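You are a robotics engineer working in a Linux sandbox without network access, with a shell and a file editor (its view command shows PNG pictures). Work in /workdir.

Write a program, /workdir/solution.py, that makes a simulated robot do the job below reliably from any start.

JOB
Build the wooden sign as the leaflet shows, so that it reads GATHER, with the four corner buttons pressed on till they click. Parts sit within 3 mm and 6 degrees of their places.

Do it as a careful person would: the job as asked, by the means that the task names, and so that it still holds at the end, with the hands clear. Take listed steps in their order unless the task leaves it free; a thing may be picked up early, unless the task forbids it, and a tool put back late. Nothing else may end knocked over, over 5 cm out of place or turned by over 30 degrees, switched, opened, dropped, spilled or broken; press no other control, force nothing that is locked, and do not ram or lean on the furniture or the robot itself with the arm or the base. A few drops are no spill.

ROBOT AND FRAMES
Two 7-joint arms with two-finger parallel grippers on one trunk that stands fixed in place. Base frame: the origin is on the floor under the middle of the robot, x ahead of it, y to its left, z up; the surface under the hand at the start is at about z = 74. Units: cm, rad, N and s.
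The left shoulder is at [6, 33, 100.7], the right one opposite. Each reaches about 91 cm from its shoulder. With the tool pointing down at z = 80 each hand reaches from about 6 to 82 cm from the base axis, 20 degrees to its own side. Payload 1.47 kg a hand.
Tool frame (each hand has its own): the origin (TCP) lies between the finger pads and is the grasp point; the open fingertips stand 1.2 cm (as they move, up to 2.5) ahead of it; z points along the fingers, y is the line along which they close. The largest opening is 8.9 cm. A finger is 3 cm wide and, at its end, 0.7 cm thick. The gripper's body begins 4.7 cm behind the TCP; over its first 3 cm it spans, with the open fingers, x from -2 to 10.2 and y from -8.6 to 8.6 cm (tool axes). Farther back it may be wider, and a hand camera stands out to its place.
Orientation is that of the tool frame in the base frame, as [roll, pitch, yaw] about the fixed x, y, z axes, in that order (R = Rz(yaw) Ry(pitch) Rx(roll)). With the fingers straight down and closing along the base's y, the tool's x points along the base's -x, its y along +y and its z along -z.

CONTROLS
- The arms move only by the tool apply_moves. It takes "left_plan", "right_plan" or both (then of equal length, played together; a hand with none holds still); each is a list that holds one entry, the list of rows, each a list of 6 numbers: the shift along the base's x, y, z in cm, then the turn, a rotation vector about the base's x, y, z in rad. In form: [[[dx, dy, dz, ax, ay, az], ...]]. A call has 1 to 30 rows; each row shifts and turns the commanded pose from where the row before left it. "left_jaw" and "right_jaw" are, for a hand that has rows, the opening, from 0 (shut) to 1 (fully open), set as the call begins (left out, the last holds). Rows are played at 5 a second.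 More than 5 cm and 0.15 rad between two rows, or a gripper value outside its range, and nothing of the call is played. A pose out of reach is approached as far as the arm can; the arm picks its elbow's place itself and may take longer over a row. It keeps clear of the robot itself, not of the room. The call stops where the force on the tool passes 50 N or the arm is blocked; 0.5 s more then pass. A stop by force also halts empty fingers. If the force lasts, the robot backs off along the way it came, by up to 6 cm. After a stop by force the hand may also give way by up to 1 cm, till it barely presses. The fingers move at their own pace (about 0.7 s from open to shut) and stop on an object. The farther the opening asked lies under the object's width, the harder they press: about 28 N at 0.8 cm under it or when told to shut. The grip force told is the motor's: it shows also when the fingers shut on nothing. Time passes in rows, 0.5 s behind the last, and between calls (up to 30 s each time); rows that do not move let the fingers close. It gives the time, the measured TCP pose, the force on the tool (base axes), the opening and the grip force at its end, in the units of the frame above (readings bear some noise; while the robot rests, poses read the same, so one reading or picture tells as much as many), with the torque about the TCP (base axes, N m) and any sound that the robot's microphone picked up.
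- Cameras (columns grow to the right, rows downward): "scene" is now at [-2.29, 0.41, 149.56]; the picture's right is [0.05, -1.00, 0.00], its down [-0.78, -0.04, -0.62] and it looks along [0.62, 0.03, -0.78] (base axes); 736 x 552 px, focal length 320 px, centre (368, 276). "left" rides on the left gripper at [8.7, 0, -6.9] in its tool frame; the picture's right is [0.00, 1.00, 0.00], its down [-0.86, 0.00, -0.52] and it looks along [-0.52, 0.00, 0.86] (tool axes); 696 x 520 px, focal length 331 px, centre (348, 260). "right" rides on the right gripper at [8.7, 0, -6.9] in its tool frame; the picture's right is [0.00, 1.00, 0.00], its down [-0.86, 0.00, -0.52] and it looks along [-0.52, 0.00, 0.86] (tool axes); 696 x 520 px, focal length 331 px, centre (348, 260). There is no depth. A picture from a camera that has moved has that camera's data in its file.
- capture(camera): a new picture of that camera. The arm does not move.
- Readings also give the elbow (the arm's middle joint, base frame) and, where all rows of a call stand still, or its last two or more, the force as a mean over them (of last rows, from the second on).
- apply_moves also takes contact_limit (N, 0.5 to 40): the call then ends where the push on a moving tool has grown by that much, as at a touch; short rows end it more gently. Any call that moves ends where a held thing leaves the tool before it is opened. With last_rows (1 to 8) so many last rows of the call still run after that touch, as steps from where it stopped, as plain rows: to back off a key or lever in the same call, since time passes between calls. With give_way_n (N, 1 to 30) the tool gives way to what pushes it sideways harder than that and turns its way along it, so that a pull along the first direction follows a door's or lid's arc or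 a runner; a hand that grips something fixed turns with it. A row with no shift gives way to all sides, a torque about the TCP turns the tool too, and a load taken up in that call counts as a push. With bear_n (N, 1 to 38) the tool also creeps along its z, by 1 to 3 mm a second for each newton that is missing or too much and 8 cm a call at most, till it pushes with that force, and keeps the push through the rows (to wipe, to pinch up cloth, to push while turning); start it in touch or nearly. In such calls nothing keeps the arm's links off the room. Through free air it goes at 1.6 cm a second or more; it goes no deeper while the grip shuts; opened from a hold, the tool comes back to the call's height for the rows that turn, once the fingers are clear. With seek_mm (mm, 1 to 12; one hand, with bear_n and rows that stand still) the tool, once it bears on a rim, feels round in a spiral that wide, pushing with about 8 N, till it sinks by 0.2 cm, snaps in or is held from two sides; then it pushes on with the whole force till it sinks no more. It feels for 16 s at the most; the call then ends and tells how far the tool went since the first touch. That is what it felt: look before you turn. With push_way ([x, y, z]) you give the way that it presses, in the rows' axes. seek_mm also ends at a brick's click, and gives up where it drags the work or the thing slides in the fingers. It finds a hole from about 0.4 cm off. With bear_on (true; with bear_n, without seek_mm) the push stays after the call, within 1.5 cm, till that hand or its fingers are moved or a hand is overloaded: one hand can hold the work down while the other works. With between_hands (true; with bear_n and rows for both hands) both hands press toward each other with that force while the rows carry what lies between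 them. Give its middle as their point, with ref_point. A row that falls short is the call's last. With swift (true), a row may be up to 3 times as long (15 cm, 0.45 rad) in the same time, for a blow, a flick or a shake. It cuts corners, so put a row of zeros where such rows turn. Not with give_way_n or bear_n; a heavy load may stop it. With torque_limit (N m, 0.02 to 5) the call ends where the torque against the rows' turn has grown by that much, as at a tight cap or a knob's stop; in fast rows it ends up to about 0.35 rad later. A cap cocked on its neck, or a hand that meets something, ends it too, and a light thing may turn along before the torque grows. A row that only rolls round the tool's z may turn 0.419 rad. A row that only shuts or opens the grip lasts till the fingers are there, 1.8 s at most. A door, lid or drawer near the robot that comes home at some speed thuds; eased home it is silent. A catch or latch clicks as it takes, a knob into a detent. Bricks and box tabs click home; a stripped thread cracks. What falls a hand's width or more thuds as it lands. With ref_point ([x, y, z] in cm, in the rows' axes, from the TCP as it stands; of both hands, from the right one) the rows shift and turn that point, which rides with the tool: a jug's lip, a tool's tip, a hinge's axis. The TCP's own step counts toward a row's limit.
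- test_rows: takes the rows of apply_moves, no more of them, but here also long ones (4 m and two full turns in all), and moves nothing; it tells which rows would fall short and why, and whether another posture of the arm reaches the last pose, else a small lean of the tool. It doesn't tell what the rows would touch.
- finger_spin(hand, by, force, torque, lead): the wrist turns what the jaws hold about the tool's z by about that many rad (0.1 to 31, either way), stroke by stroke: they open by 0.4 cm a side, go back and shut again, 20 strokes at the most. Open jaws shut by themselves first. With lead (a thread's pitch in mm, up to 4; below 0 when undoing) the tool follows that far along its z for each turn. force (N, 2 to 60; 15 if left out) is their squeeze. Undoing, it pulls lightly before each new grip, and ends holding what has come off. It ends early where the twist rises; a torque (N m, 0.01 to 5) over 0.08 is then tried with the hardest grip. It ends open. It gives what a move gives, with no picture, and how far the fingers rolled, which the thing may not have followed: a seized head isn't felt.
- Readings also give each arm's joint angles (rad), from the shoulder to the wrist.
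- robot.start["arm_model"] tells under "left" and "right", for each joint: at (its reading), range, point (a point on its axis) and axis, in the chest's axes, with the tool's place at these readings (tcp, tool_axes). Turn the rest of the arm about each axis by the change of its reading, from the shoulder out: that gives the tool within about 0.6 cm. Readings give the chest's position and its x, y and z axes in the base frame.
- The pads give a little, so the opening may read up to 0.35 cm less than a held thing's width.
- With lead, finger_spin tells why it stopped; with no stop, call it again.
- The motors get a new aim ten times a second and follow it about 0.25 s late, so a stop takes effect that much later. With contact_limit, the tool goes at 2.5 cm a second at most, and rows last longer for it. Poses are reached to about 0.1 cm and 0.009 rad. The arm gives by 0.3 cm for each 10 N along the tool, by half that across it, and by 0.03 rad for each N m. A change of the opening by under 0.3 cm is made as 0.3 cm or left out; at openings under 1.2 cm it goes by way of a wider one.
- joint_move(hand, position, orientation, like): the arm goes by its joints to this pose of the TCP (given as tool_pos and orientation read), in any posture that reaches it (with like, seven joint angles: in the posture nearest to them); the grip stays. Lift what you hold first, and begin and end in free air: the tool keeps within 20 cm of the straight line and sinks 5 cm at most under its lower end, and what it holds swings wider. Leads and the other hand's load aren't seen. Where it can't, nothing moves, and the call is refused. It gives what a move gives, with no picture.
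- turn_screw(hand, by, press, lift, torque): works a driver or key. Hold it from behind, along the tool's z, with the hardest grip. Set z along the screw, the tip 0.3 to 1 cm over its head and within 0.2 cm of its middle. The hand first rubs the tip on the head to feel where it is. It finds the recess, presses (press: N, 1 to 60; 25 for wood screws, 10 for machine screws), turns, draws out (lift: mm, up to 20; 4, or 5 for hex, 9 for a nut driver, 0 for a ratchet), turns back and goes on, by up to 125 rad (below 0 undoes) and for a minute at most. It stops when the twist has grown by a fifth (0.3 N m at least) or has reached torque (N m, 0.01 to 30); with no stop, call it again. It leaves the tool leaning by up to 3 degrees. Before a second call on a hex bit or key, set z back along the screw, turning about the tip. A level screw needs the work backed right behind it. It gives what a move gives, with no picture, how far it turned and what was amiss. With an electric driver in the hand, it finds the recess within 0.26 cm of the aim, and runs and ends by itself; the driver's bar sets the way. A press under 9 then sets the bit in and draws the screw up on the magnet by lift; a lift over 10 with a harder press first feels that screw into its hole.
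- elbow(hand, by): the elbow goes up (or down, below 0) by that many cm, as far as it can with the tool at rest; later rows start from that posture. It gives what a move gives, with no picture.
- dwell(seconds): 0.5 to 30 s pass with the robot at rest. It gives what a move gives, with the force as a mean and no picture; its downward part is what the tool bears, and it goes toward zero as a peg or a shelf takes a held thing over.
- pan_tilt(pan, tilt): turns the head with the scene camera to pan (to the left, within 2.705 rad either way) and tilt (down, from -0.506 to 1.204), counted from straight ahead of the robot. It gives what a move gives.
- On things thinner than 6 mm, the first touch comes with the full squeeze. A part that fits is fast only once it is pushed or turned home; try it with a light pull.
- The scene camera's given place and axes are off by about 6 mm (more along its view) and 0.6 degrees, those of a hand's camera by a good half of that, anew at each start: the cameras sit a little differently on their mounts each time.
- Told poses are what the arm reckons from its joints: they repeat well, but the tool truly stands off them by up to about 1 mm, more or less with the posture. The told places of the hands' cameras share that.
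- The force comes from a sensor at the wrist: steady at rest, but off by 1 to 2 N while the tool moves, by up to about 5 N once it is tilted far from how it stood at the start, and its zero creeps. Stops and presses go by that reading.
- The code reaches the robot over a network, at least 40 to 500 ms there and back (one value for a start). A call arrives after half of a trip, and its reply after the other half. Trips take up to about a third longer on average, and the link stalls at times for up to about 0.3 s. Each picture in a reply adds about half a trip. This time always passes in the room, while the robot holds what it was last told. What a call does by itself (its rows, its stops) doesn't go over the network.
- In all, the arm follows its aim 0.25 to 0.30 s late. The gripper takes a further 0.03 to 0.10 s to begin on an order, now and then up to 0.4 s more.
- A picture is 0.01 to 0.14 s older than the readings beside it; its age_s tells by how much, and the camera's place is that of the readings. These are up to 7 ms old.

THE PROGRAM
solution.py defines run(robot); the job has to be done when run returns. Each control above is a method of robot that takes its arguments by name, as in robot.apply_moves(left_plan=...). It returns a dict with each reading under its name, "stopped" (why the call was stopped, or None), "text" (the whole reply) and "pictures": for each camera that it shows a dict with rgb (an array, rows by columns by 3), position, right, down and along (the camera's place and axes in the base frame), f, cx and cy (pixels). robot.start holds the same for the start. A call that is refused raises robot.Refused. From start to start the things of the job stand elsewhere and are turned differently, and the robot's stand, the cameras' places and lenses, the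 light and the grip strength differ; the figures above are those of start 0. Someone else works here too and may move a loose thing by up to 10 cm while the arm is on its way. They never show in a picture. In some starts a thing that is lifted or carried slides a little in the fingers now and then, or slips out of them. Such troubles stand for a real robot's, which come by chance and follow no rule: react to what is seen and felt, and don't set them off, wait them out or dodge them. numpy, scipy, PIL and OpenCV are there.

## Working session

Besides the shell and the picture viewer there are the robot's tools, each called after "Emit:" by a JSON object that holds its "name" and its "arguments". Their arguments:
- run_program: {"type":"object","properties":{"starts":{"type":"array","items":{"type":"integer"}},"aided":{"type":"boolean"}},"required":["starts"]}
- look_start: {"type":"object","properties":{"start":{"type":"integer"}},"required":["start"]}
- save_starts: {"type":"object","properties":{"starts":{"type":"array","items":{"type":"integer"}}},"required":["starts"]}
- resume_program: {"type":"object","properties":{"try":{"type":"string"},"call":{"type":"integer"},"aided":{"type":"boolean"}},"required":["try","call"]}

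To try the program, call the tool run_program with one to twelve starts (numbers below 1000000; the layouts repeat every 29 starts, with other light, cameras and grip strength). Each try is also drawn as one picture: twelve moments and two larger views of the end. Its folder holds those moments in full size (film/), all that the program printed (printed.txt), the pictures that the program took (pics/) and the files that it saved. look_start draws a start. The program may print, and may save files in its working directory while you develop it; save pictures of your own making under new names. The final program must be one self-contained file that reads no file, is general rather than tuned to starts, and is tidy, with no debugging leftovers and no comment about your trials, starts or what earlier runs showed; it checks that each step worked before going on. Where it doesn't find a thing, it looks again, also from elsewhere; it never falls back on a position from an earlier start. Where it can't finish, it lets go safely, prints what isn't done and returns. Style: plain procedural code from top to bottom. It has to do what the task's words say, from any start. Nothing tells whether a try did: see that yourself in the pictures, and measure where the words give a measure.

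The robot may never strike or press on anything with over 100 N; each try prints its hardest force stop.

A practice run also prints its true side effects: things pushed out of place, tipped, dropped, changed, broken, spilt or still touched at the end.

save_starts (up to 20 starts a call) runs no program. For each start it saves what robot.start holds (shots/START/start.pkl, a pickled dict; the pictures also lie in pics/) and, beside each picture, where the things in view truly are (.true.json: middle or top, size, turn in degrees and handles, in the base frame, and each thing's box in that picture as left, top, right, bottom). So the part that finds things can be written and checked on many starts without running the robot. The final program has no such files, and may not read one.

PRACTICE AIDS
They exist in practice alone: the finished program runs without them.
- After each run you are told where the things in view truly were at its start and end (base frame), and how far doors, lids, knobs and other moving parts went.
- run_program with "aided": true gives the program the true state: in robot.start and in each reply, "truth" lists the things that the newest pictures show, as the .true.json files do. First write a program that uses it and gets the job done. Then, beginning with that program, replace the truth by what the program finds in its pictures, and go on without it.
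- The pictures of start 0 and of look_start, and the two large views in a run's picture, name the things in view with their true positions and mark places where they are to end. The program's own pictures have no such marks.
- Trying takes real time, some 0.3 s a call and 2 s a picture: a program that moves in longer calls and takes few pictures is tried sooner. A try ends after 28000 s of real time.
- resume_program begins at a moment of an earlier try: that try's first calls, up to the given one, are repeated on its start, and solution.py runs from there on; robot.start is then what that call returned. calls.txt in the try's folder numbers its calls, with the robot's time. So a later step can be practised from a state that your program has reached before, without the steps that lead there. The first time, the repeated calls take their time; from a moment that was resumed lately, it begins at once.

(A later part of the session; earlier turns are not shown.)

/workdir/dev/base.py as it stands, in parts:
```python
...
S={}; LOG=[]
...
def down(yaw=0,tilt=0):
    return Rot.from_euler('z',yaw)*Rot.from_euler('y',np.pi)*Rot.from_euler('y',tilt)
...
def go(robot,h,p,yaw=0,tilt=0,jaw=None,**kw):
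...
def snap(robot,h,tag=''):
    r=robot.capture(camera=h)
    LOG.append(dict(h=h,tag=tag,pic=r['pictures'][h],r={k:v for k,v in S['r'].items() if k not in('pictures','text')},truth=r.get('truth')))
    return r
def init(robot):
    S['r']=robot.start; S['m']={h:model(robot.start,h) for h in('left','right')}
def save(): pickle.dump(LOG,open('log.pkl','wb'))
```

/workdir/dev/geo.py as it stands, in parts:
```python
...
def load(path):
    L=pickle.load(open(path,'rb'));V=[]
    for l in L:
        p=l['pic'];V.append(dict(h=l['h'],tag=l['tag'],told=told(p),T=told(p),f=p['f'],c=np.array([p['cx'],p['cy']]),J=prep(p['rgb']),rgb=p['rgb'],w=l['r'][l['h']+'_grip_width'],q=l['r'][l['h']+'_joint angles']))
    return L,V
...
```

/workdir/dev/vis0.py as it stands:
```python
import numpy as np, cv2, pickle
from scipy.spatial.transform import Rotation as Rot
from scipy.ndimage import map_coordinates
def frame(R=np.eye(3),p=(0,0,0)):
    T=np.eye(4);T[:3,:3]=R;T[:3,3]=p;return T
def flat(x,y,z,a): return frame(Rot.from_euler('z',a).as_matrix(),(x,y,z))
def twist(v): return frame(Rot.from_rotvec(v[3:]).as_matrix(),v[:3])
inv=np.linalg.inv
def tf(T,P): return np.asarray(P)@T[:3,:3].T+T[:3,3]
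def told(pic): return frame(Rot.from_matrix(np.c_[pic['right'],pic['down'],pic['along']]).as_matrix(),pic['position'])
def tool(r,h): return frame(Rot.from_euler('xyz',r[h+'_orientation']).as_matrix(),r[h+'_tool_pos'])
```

View /workdir/dev/a.png

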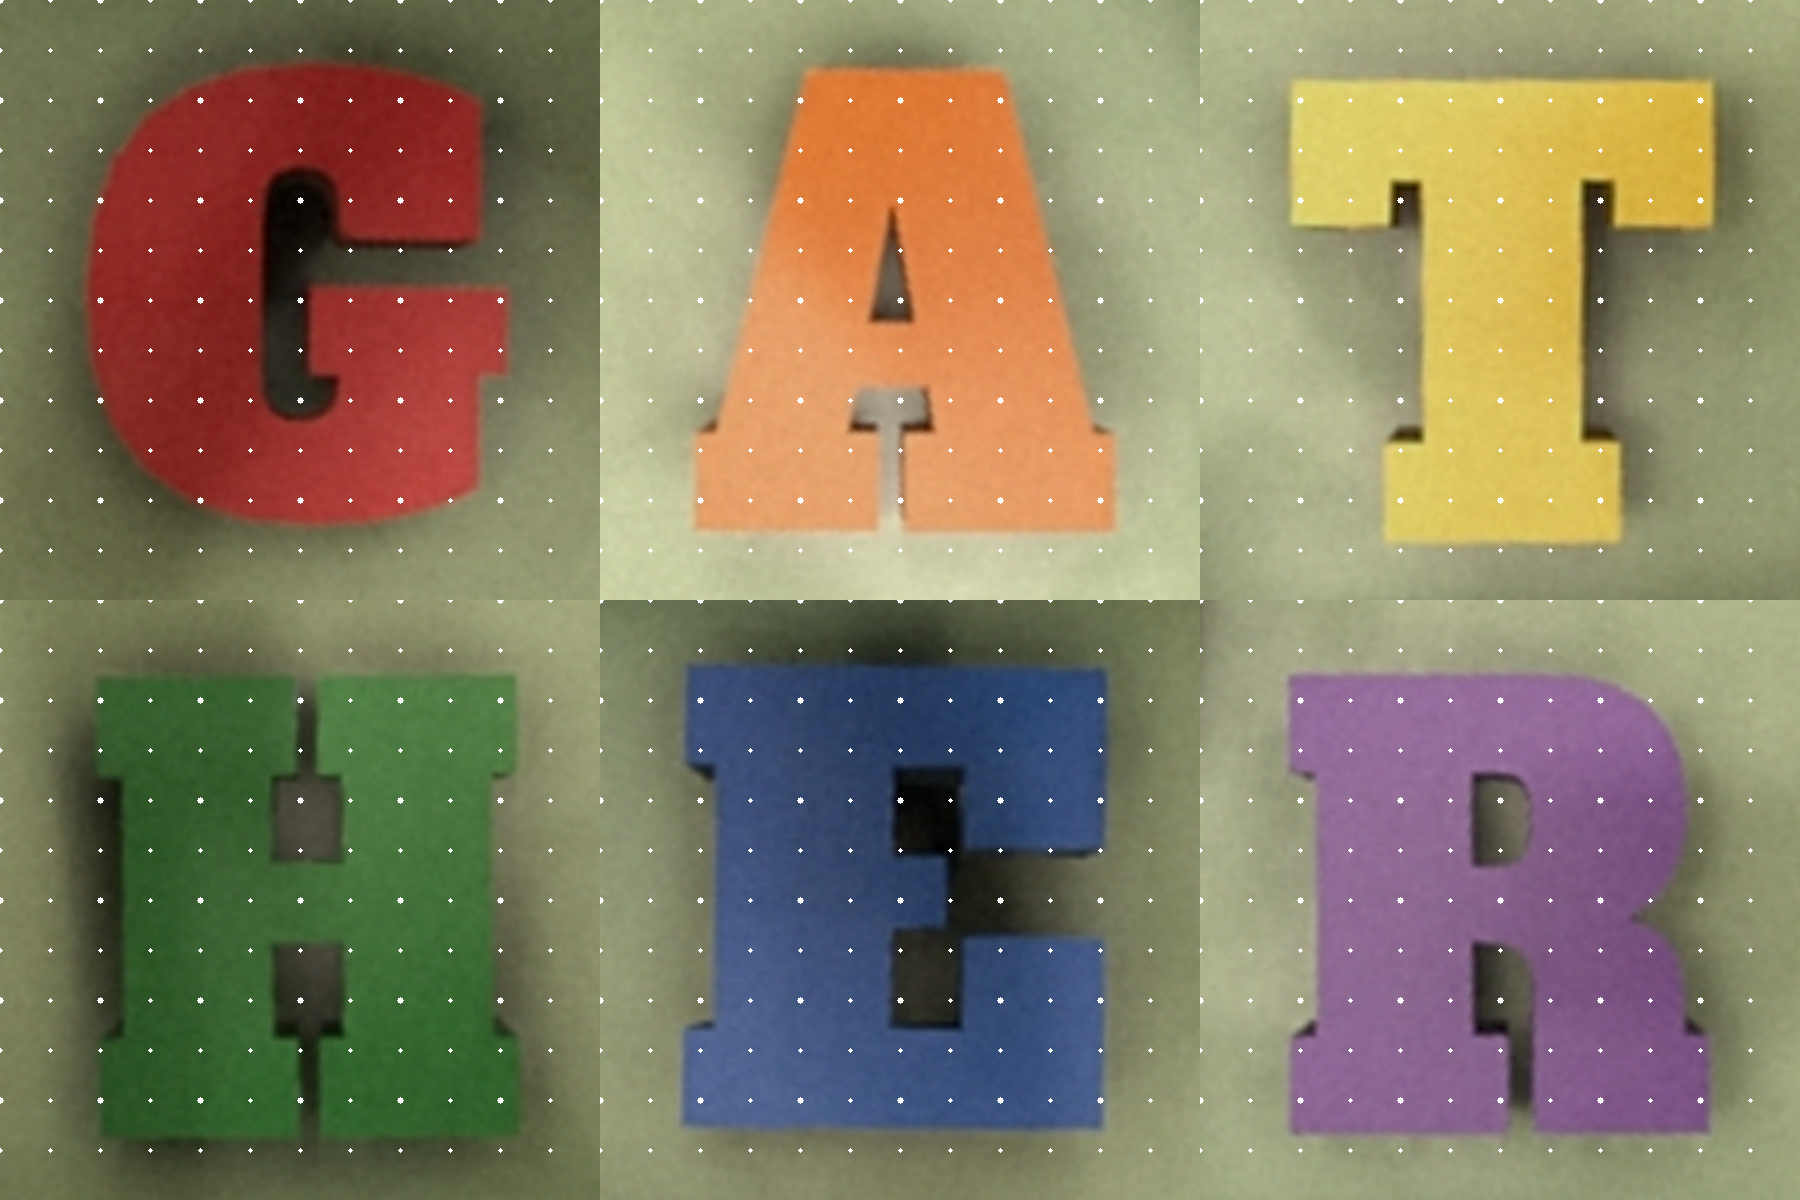

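View /workdir/dev/b.png

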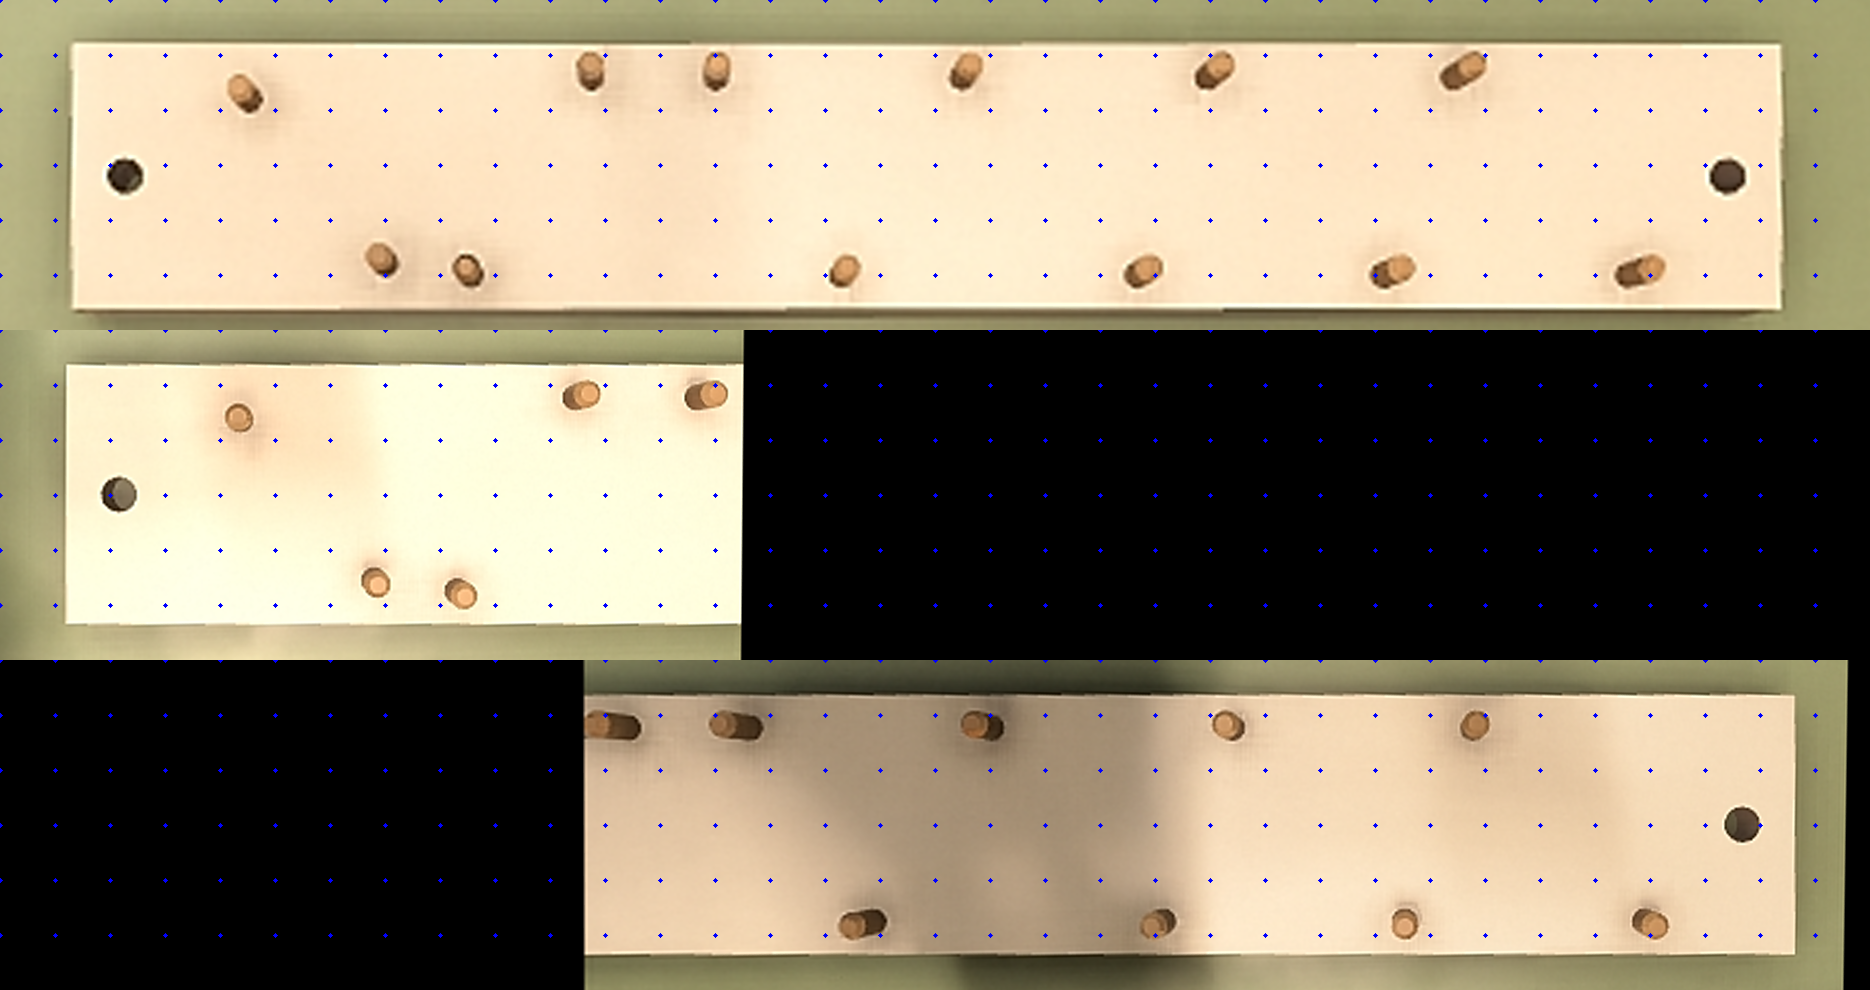

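```bash
cd /workdir; cat dev/base.py dev/vis0.py > solution.py; cat >> solution.py <<'E'
def run(robot):
    np.set_printoptions(precision=3,suppress=True,linewidth=170)
    init(robot); h='right'
    T={t['name']:t for t in robot.start['truth']}
    def jm(h,p,R,like=None):
        a={} if like is None else dict(like=[float(x) for x in like])
        r=robot.joint_move(hand=h,position=[float(x) for x in p],orientation=Rot.from_matrix(R).as_euler('xyz').tolist(),**a);S['r']=r;print('jm',h,r[h+'_tool_pos'],r[h+'_joint angles'],r['t'])
    go(robot,'left',[40,35,105])
    jm(h,[63,-50,85],down(3.14).as_matrix(),[0,.3,0,1.9,0,1,0])
    for w in(8.9,6,5,4,3,2,1,0):
        go(robot,h,[63,-50,77.5],3.14,jaw=w/8.9)
        r=robot.apply_moves(right_plan=[[[0,0,-.1,0,0,0]]*30],contact_limit=3);S['r']=r
        print('touch',w,r['right_tool_pos'],r['right_grip_width'],r['right_wrist_force'],r['stopped'],r['t'])
        if w==5: print(r['text'])
        r=robot.dwell(seconds=.5);S['r']=r;print('     ',r['right_tool_pos'],r['right_wrist_force'])
        go(robot,h,[63,-50,80],3.14);snap(robot,h,'w%.1f'%w)
    x=np.array([0,.517,-.856]);z=np.array([0,-.856,-.517]);RL=Rot.from_matrix(np.c_[x,np.cross(z,x),z]).as_matrix()
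    jm('left',np.array([45,8,100])-RL@[8.7,0,-6.9],RL)
    RR=np.c_[[0,0,1],[1,0,0],[0,1,0]]
    for n in('red letter','orange letter','yellow letter','green letter','blue letter','purple letter','gold corner button','short frame rail'):
        t=T[n]
        if n[0]=='s': t=[u for u in robot.start['truth'] if u['name']==n][0]
        c=np.array(t['centre']);a=np.radians(t['yaw'])+(np.pi/2 if n[0]=='s' else 0)
        if np.cos(a)>0:a+=np.pi
        w=t['size'][0] if n[0]=='s' else t['size'][1]
        jm(h,[c[0],c[1],90],down(a).as_matrix(),[0,.3,0,1.9,0,1,0])
        go(robot,h,[c[0],c[1],80],a,jaw=(w+1)/8.9)
        z=76.3 if w>3 else 76.6
        go(robot,h,[c[0],c[1],z],a,contact_limit=5);snap(robot,h,'pre '+n)
        r=robot.apply_moves(right_plan=[[[0]*6]],right_jaw=(w-.9)/8.9);S['r']=r;print('grip',r['right_grip_width'],r['right_finger_force'],r['right_wrist_force'])
        go(robot,h,[c[0],c[1],92],a);snap(robot,h,'held '+n)
        q=S['r']['right_joint angles']
        jm(h,[45,-20,100],RR);jm(h,[45,-8,100],RR,S['r']['right_joint angles']);snap(robot,'left','under '+n)
        jm(h,[48,-8,98],RR,S['r']['right_joint angles']);snap(robot,'left','under '+n)
        jm(h,[45,-20,100],RR,S['r']['right_joint angles'])
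        jm(h,[c[0],c[1],92],down(a).as_matrix(),q)
        go(robot,h,[c[0],c[1],z+1],a);go(robot,h,[c[0],c[1],z],a,contact_limit=5)
        r=robot.apply_moves(right_plan=[[[0]*6]],right_jaw=(w+1)/8.9);S['r']=r
        go(robot,h,[c[0],c[1],90],a);save()
E
```

```text
(no output)
```

Emit:
{"name": "run_program", "arguments": {"starts": [2], "aided": true}}

```text
start 2: the program crashed; ended at 150 s after 93 calls; force stops 0; side effects: wj sign letter2 is still touched; picture: runs/008_start2/film.png
truly, at the start (base frame, cm): sign backer middle [67.6, -4.2, 76.2], turned -91.0 degrees; teal slat middle [63.8, 20.2, 74.5], turned 3.0 degrees; long frame rail middle [47.5, -1.9, 74.8], turned -89.0 degrees; short frame rail middle [69.7, -24.3, 74.8], turned -95.0 degrees; teal slat middle [57.0, 40.9, 74.5], turned -7.0 degrees; long frame rail middle [53.7, -2.5, 74.8], turned -86.0 degrees; short frame rail middle [83.6, -39.1, 74.8], turned 64.0 degrees; red letter middle [52.8, -55.1, 74.8], turned 34.0 degrees; orange letter middle [44.2, -24.7, 74.8], turned 153.0 degrees; yellow letter middle [60.1, -37.4, 74.8], turned -88.0 degrees; green letter middle [69.6, -35.0, 74.8], turned -176.0 degrees; blue letter middle [54.7, -25.4, 74.8], turned 2.0 degrees; purple letter middle [52.0, -31.9, 74.8], turned -78.0 degrees; white slat middle [60.2, 27.9, 74.8], turned 0.0 degrees; gold corner button middle [54.8, -41.3, 74.8], turned 83.0 degrees; gold corner button middle [49.1, -42.9, 74.8], turned -120.0 degrees
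truly, at the end (base frame, cm): sign backer middle [67.6, -4.2, 76.2], turned -91.0 degrees; teal slat middle [63.8, 20.2, 74.5], turned 3.0 degrees; long frame rail middle [47.5, -1.9, 74.8], turned -89.0 degrees; short frame rail middle [69.7, -24.3, 74.8], turned -95.0 degrees; teal slat middle [57.0, 40.9, 74.5], turned -7.0 degrees; long frame rail middle [53.7, -2.5, 74.8], turned -86.0 degrees; short frame rail middle [83.6, -39.1, 74.8], turned 64.0 degrees; red letter middle [52.6, -55.2, 74.8], turned 33.0 degrees; orange letter middle [44.1, -24.6, 74.8], turned 153.0 degrees; yellow letter middle [45.1, -18.5, 99.9], turned 128.0 degrees; green letter middle [69.6, -35.0, 74.8], turned -176.0 degrees; blue letter middle [54.7, -25.4, 74.8], turned 2.0 degrees; purple letter middle [52.0, -31.9, 74.8], turned -78.0 degrees; white slat middle [60.2, 27.9, 74.8], turned 0.0 degrees; gold corner button middle [54.8, -41.3, 74.8], turned 83.0 degrees; gold corner button middle [49.1, -42.9, 74.8], turned -120.0 degrees
ight [ 44.2 -24.7  77.3] 2.67 0 err [0.06 0.01 0.01] [ 0.001 -0.     0.008] None 124.2 q [-0.302, 0.155, 0.496, 2.536, -0.161, 0.475, 0.794] pred [-0.33  0.16  0.52  2.54 -0.17  0.48  0.81]
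go right [ 44.2 -24.7  76.3] 2.67 0 err [-0.07  0.03  0.01] [-0.001  0.    -0.002] None 125.4 q [-0.286, 0.187, 0.475, 2.538, -0.197, 0.447, 0.833] pred [-0.29  0.19  0.48  2.54 -0.2   0.45  0.83]
go right [ 44.2 -24.7  90. ] 2.67 0 err [ 0.   -0.06  0.04] [ 0.    -0.003 -0.002] None 128.1 q [-0.298, -0.201, 0.501, 2.433, 0.122, 0.885, 0.588] pred [-0.34 -0.2   0.54  2.43  0.13  0.89  0.58]
jm right [60.17, -37.37, 90.03] [0.696, 0.461, -0.899, 1.827, 0.414, 1.056, 1.178] 130.7
go right [ 60.1 -37.4  80. ] 1.61 0 err [-0.04 -0.06  0.01] [ 0.002 -0.002  0.005] None 132.1 q [0.6, 0.611, -0.759, 1.909, 0.56, 0.845, 1.075] pred [ 0.61  0.62 -0.78  1.91  0.57  0.85  1.08]
go right [ 60.1 -37.4  76.3] 1.61 0 err [ 0.    0.04 -0.05] [-0.007  0.    -0.003] None 134.3 q [0.565, 0.682, -0.703, 1.911, 0.614, 0.775, 1.056] pred [ 0.56  0.68 -0.71  1.91  0.62  0.78  1.05]
grip 4.65 25.4 [0.1, -0.7, 1.6]
go right [ 60.1 -37.4  92. ] 1.61 0 err [-0.03  0.01 -0.06] [ 0.002  0.002 -0.002] None 137.4 q [0.702, 0.428, -0.906, 1.806, 0.379, 1.094, 1.199] pred [ 0.7   0.42 -0.9   1.81  0.37  1.09  1.2 ]
jm right [45.0, -20.01, 99.97] [1.468, -0.979, -1.628, 2.421, 0.707, 1.014, -2.135] 143.4
jm right [44.98, -8.09, 99.98] [1.763, -0.93, -1.574, 2.459, 1.033, 0.752, -2.321] 145.5
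jm right [48.01, -8.06, 98.02] [1.887, -0.984, -1.688, 2.354, 0.963, 0.749, -2.314] 146.9
jm right [45.04, -20.06, 99.96] [1.477, -0.909, -1.644, 2.41, 0.766, 1.059, -2.176] 149.4
Traceback (most recent call last):
  File "solution.py", line 115, in run
    jm(h,[c[0],c[1],92],down(a).as_matrix(),q)
    ~~^^^^^^^^^^^^^^^^^^^^^^^^^^^^^^^^^^^^^^^^
  File "solution.py", line 86, in jm
    r=robot.joint_move(hand=h,position=[float(x) for x in p],orientation=Rot.from_matrix(R).as_euler('xyz').tolist(),**a);S['r']=r;print('jm',h,r[h+'_tool_pos'],r[h+'_joint angles'],r['t'])
Refused: it found no way there; nothing moved
```

```bash
cd /workdir; grep -v '^go\|^jm\|^left_\|^chest' runs/008_start2/printed.txt | cut -c1-200; python3 - <<'E'
import pickle,cv2,numpy as np
L=pickle.load(open('runs/008_start2/log.pkl','rb'))
ims=[cv2.resize(l['pic']['rgb'][150:370,238:458,::-1],None,fx=2.1,fy=2.1,interpolation=cv2.INTER_CUBIC) for l in L if l['tag'].startswith('under')][::2]
while len(ims)%4: ims.append(ims[0]*0)
cv2.imwrite('dev/a.png',np.vstack([np.hstack(ims[i:i+4]) for i in range(0,len(ims),4)]))
ims=[cv2.resize(l['pic']['rgb'][...,::-1],None,fx=.6,fy=.6,interpolation=cv2.INTER_AREA) for l in L if l['tag'][:4] in('held','w8.9','w5.0','w2.0','w0.0')]
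while len(ims)%4: ims.append(ims[0]*0)
cv2.imwrite('dev/b.png',np.vstack([np.hstack(ims[i:i+4]) for i in range(0,len(ims),4)]))
E
```

```text
touch 8.9 [63.01, -50.04, 75.21] 8.87 [-0.2, -0.2, 0.4] stopped in row 25 (right hand): the force on the tool changed by as much as was asked; the commanded pose now lies on the row's line, as far alo
      [63.0, -50.04, 75.21] [0.0, -0.1, 0.4]
touch 6 [63.05, -49.95, 76.07] 6.01 [0.0, -0.2, 0.5] stopped in row 17 (right hand): the force on the tool changed by as much as was asked; the commanded pose now lies on the row's line, as far along 
      [63.06, -49.95, 76.07] [0.0, -0.2, 0.2]
touch 5 [63.02, -49.99, 76.27] 4.99 [0.0, -0.4, 0.5] stopped in row 15 (right hand): the force on the tool changed by as much as was asked; the commanded pose now lies on the row's line, as far along 
t: 28.2
right_tool_pos: [63.02, -49.99, 76.27]
right_orientation: [3.141, -0.004, 0.0]
right_wrist_force: [0.0, -0.4, 0.5]
right_torque: [0.07, 0.03, 0.0]
right_grip_width: 4.99
right_finger_force: 0.1
right_joint angles: [-0.274, 0.679, -0.019, 1.696, 0.019, 0.763, -0.302]
right_elbow: [27.59, -39.2, 120.2]
right joints allow a turn about the tool's z of: [3.84, -3.316]
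head pan, tilt: [-0.035, 0.871]
stopped in row 15 (right hand): the force on the tool changed by as much as was asked; the commanded pose now lies on the row's line, as far along as the tool got
      [63.03, -49.99, 76.27] [0.1, -0.4, 0.2]
touch 4 [63.05, -49.93, 76.38] 4.0 [0.3, -0.6, 0.8] stopped in row 13 (right hand): the force on the tool changed by as much as was asked; the commanded pose now lies on the row's line, as far along a
      [63.05, -49.93, 76.38] [0.3, -0.5, 0.7]
touch 3 [63.0, -50.04, 76.46] 3.01 [-0.1, -0.4, 0.5] stopped in row 15 (right hand): the force on the tool changed by as much as was asked; the commanded pose now lies on the row's line, as far along 
      [63.0, -50.05, 76.46] [-0.3, -0.5, 0.3]
touch 2 [62.99, -50.06, 76.51] 2.01 [0.3, -0.5, 0.5] stopped in row 12 (right hand): the force on the tool changed by as much as was asked; the commanded pose now lies on the row's line, as far along 
      [62.98, -50.06, 76.51] [-0.1, -0.4, 0.3]
touch 1 [63.0, -49.96, 76.48] 0.99 [0.2, -0.5, 0.5] stopped in row 11 (right hand): the force on the tool changed by as much as was asked; the commanded pose now lies on the row's line, as far along a
      [63.0, -49.96, 76.48] [0.1, -0.4, 0.4]
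touch 0 [62.99, -50.02, 76.42] 0.0 [-0.2, -0.4, 0.6] stopped in row 13 (right hand): the force on the tool changed by as much as was asked; the commanded pose now lies on the row's line, as far along 
      [62.99, -50.02, 76.43] [-0.3, -0.2, 0.3]
grip 4.53 23.2 [-0.1, -0.2, 0.6]
grip 4.59 23.2 [-0.1, -0.5, 0.4]
grip 4.65 25.4 [0.1, -0.7, 1.6]
Traceback (most recent call last):
  File "solution.py", line 115, in run
    jm(h,[c[0],c[1],92],down(a).as_matrix(),q)
    ~~^^^^^^^^^^^^^^^^^^^^^^^^^^^^^^^^^^^^^^^^
  File "solution.py", line 86, in jm
    r=robot.joint_move(hand=h,position=[float(x) for x in p],orientation=Rot.from_matrix(R).as_euler('xyz').tolist(),**a);S['r']=r;print('jm',h,r[h+'_tool_pos'],r[h+'_joint angles'],r['t'])
Refused: it found no way there; nothing moved
```

```bash
cd /workdir; python3 - <<'E'
s=open('solution.py').read()
s=s.replace("for w in(8.9,6,5,4,3,2,1,0):","for w in():").replace("'red letter','orange letter','yellow letter','green letter','blue letter','purple letter','gold corner button','short frame rail'","'gold corner button','short frame rail','yellow letter','green letter','blue letter','purple letter'")
s=s.replace("        jm(h,[c[0],c[1],92],down(a).as_matrix(),q)\n","""        for way in ([50,-30,102],[55,-35,105],[45,-40,100]):
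            try: jm(h,way,down(a).as_matrix()); break
            except robot.Refused as e: print(e)
        go(robot,h,[c[0],c[1],92],a)
""").replace("jm(h,[45,-20,100],RR,S['r']['right_joint angles'])","jm(h,[45,-25,100],RR,S['r']['right_joint angles']);save()")
open('solution.py','w').write(s)
E
```

```text
(no output)
```

View /workdir/dev/b.png

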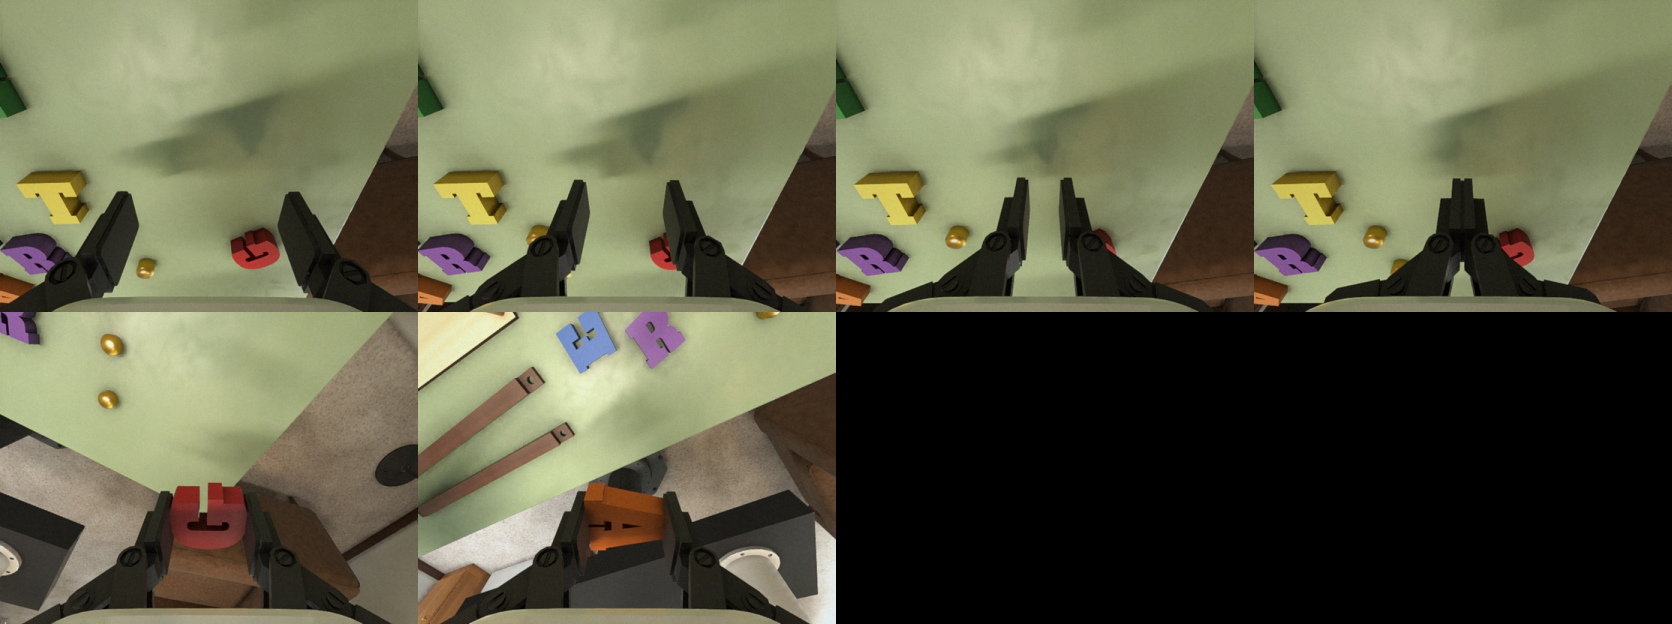

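Emit:
{"name": "run_program", "arguments": {"starts": [2], "aided": true}}

```text
start 2: the program ran to its end; ended at 195 s after 117 calls; force stops 0; side effects: none; picture: runs/009_start2/film.png
truly, at the start (base frame, cm): sign backer middle [67.6, -4.2, 76.2], turned -91.0 degrees; teal slat middle [63.8, 20.2, 74.5], turned 3.0 degrees; long frame rail middle [47.5, -1.9, 74.8], turned -89.0 degrees; short frame rail middle [69.7, -24.3, 74.8], turned -95.0 degrees; teal slat middle [57.0, 40.9, 74.5], turned -7.0 degrees; long frame rail middle [53.7, -2.5, 74.8], turned -86.0 degrees; short frame rail middle [83.6, -39.1, 74.8], turned 64.0 degrees; red letter middle [52.8, -55.1, 74.8], turned 34.0 degrees; orange letter middle [44.2, -24.7, 74.8], turned 153.0 degrees; yellow letter middle [60.1, -37.4, 74.8], turned -88.0 degrees; green letter middle [69.6, -35.0, 74.8], turned -176.0 degrees; blue letter middle [54.7, -25.4, 74.8], turned 2.0 degrees; purple letter middle [52.0, -31.9, 74.8], turned -78.0 degrees; white slat middle [60.2, 27.9, 74.8], turned 0.0 degrees; gold corner button middle [54.8, -41.3, 74.8], turned 83.0 degrees; gold corner button middle [49.1, -42.9, 74.8], turned -120.0 degrees
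truly, at the end (base frame, cm): sign backer middle [67.6, -4.2, 76.2], turned -91.0 degrees; teal slat middle [63.8, 20.2, 74.5], turned 3.0 degrees; long frame rail middle [47.5, -1.9, 74.8], turned -89.0 degrees; short frame rail middle [69.6, -24.4, 74.8], turned -95.0 degrees; teal slat middle [57.0, 40.9, 74.5], turned -7.0 degrees; long frame rail middle [53.7, -2.5, 74.8], turned -86.0 degrees; short frame rail middle [83.6, -39.1, 74.8], turned 64.0 degrees; red letter middle [52.8, -55.1, 74.8], turned 34.0 degrees; orange letter middle [44.2, -24.7, 74.8], turned 153.0 degrees; yellow letter middle [60.2, -37.4, 74.8], turned -88.0 degrees; green letter middle [69.7, -35.1, 74.8], turned -176.0 degrees; blue letter middle [54.7, -25.5, 74.8], turned 2.0 degrees; purple letter middle [52.1, -32.0, 74.8], turned -77.0 degrees; white slat middle [60.2, 27.9, 74.8], turned 0.0 degrees; gold corner button middle [54.8, -41.3, 74.8], turned 83.0 degrees; gold corner button middle [49.3, -42.9, 74.8], turned -120.0 degrees
4   0.25  2.15 -0.17  0.61  0.24]
go right [ 54.7 -25.4  76.3] 3.18 0 err [-0.02 -0.05  0.04] [0.007 0.004 0.   ] None 160.6 q [-0.093, 0.424, 0.243, 2.149, -0.164, 0.59, 0.23] pred [-0.08  0.42  0.24  2.15 -0.18  0.59  0.24]
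go right [ 54.7 -25.4  90. ] 3.18 0 err [0.01 0.02 0.06] [-0.002 -0.002  0.   ] None 163.5 q [-0.115, 0.155, 0.283, 2.059, -0.056, 0.932, 0.161] pred [-0.13  0.16  0.3   2.06 -0.06  0.93  0.16]
jm right [51.96, -31.91, 89.98] [0.665, 0.061, -0.649, 2.187, 0.045, 0.906, 1.353] 165.8
go right [ 52.  -31.9  80. ] 1.78 0 err [ 0.01 -0.03  0.03] [-0.     0.002  0.   ] None 167.1 q [0.642, 0.297, -0.618, 2.265, 0.281, 0.653, 1.18] pred [ 0.62  0.29 -0.59  2.27  0.27  0.65  1.19]
go right [ 52.  -31.9  76.3] 1.78 0 err [0.02 0.04 0.  ] [ 0. -0.  0.] None 169.4 q [0.592, 0.394, -0.548, 2.269, 0.38, 0.565, 1.112] pred [ 0.6   0.39 -0.56  2.27  0.39  0.57  1.11]
grip 4.59 24.6 [-0.2, -0.1, 0.4]
go right [ 52.  -31.9  92. ] 1.78 0 err [-0.01  0.03 -0.11] [-0.002  0.001  0.   ] None 172.5 q [0.703, 0.03, -0.682, 2.157, 0.021, 0.963, 1.37] pred [ 0.74  0.03 -0.72  2.16  0.02  0.96  1.37]
jm right [45.03, -20.02, 100.05] [1.464, -0.981, -1.623, 2.421, 0.7, 1.009, -2.126] 178.0
jm right [45.0, -8.0, 100.06] [1.765, -0.932, -1.573, 2.461, 1.04, 0.749, -2.323] 179.4
jm right [48.0, -7.93, 98.0] [1.888, -0.988, -1.688, 2.358, 0.972, 0.742, -2.321] 180.8
jm right [45.05, -25.02, 100.03] [1.41, -0.909, -1.693, 2.342, 0.681, 1.187, -2.136] 182.6
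jm right [50.06, -30.01, 102.01] [-0.169, -0.124, 0.225, 2.019, 0.028, 1.246, 1.407] 187.6
go right [ 52.  -31.9  92. ] 1.78 0 err [-0.05  0.03  0.01] [ 0.006 -0.004  0.003] None 189.0 q [-0.182, 0.017, 0.204, 2.162, 0.003, 0.958, 1.379] pred [-0.19  0.02  0.21  2.16 -0.01  0.96  1.39]
go right [ 52.  -31.9  77.3] 1.78 0 err [ 0.   -0.01  0.05] [-0.002 -0.002 -0.007] None 190.6 q [-0.211, 0.312, 0.23, 2.283, -0.136, 0.555, 1.492] pred [-0.16  0.31  0.18  2.28 -0.1   0.56  1.46]
go right [ 52.  -31.9  76.3] 1.78 0 err [0.02 0.01 0.02] [-0.002 -0.     0.002] stopped in row 1 (right hand): the force on the tool changed by as much as was asked; the commanded pose now lies on the row's line, as far along as the tool got 192.2 q [-0.206, 0.34, 0.222, 2.281, -0.148, 0.534, 1.492] pred [-0.21  0.34  0.22  2.28 -0.15  0.53  1.49]
go right [ 52.  -31.9  90. ] 1.78 0 err [-0.06 -0.04  0.05] [-0.002 -0.002  0.   ] None 194.9 q [-0.227, 0.047, 0.253, 2.19, -0.017, 0.904, 1.398] pred [-0.25  0.05  0.28  2.19 -0.02  0.91  1.4 ]
```

```bash
cd /workdir; grep '^grip\|no way' runs/009_start2/printed.txt | cut -c1-200; python3 - <<'E'
import pickle,cv2,numpy as np
L=pickle.load(open('runs/008_start2/log.pkl','rb'))+pickle.load(open('runs/009_start2/log.pkl','rb'))
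ims=[cv2.resize(l['pic']['rgb'][150:370,238:458,::-1],None,fx=2.1,fy=2.1,interpolation=cv2.INTER_CUBIC) for l in L if l['tag'].startswith('under')][::2]
while len(ims)%4: ims.append(ims[0]*0)
cv2.imwrite('dev/a.png',np.vstack([np.hstack(ims[i:i+4]) for i in range(0,len(ims),4)]))
E
```

```text
grip 2.01 23.1 [0.0, -0.4, 0.0]
grip 2.01 22.5 [-0.2, -0.4, -0.1]
grip 4.65 24.0 [-0.2, -0.3, 0.8]
grip 4.59 25.6 [0.1, -0.4, 1.4]
grip 4.65 25.2 [0.2, -0.5, 1.1]
grip 4.59 24.6 [-0.2, -0.1, 0.4]
```

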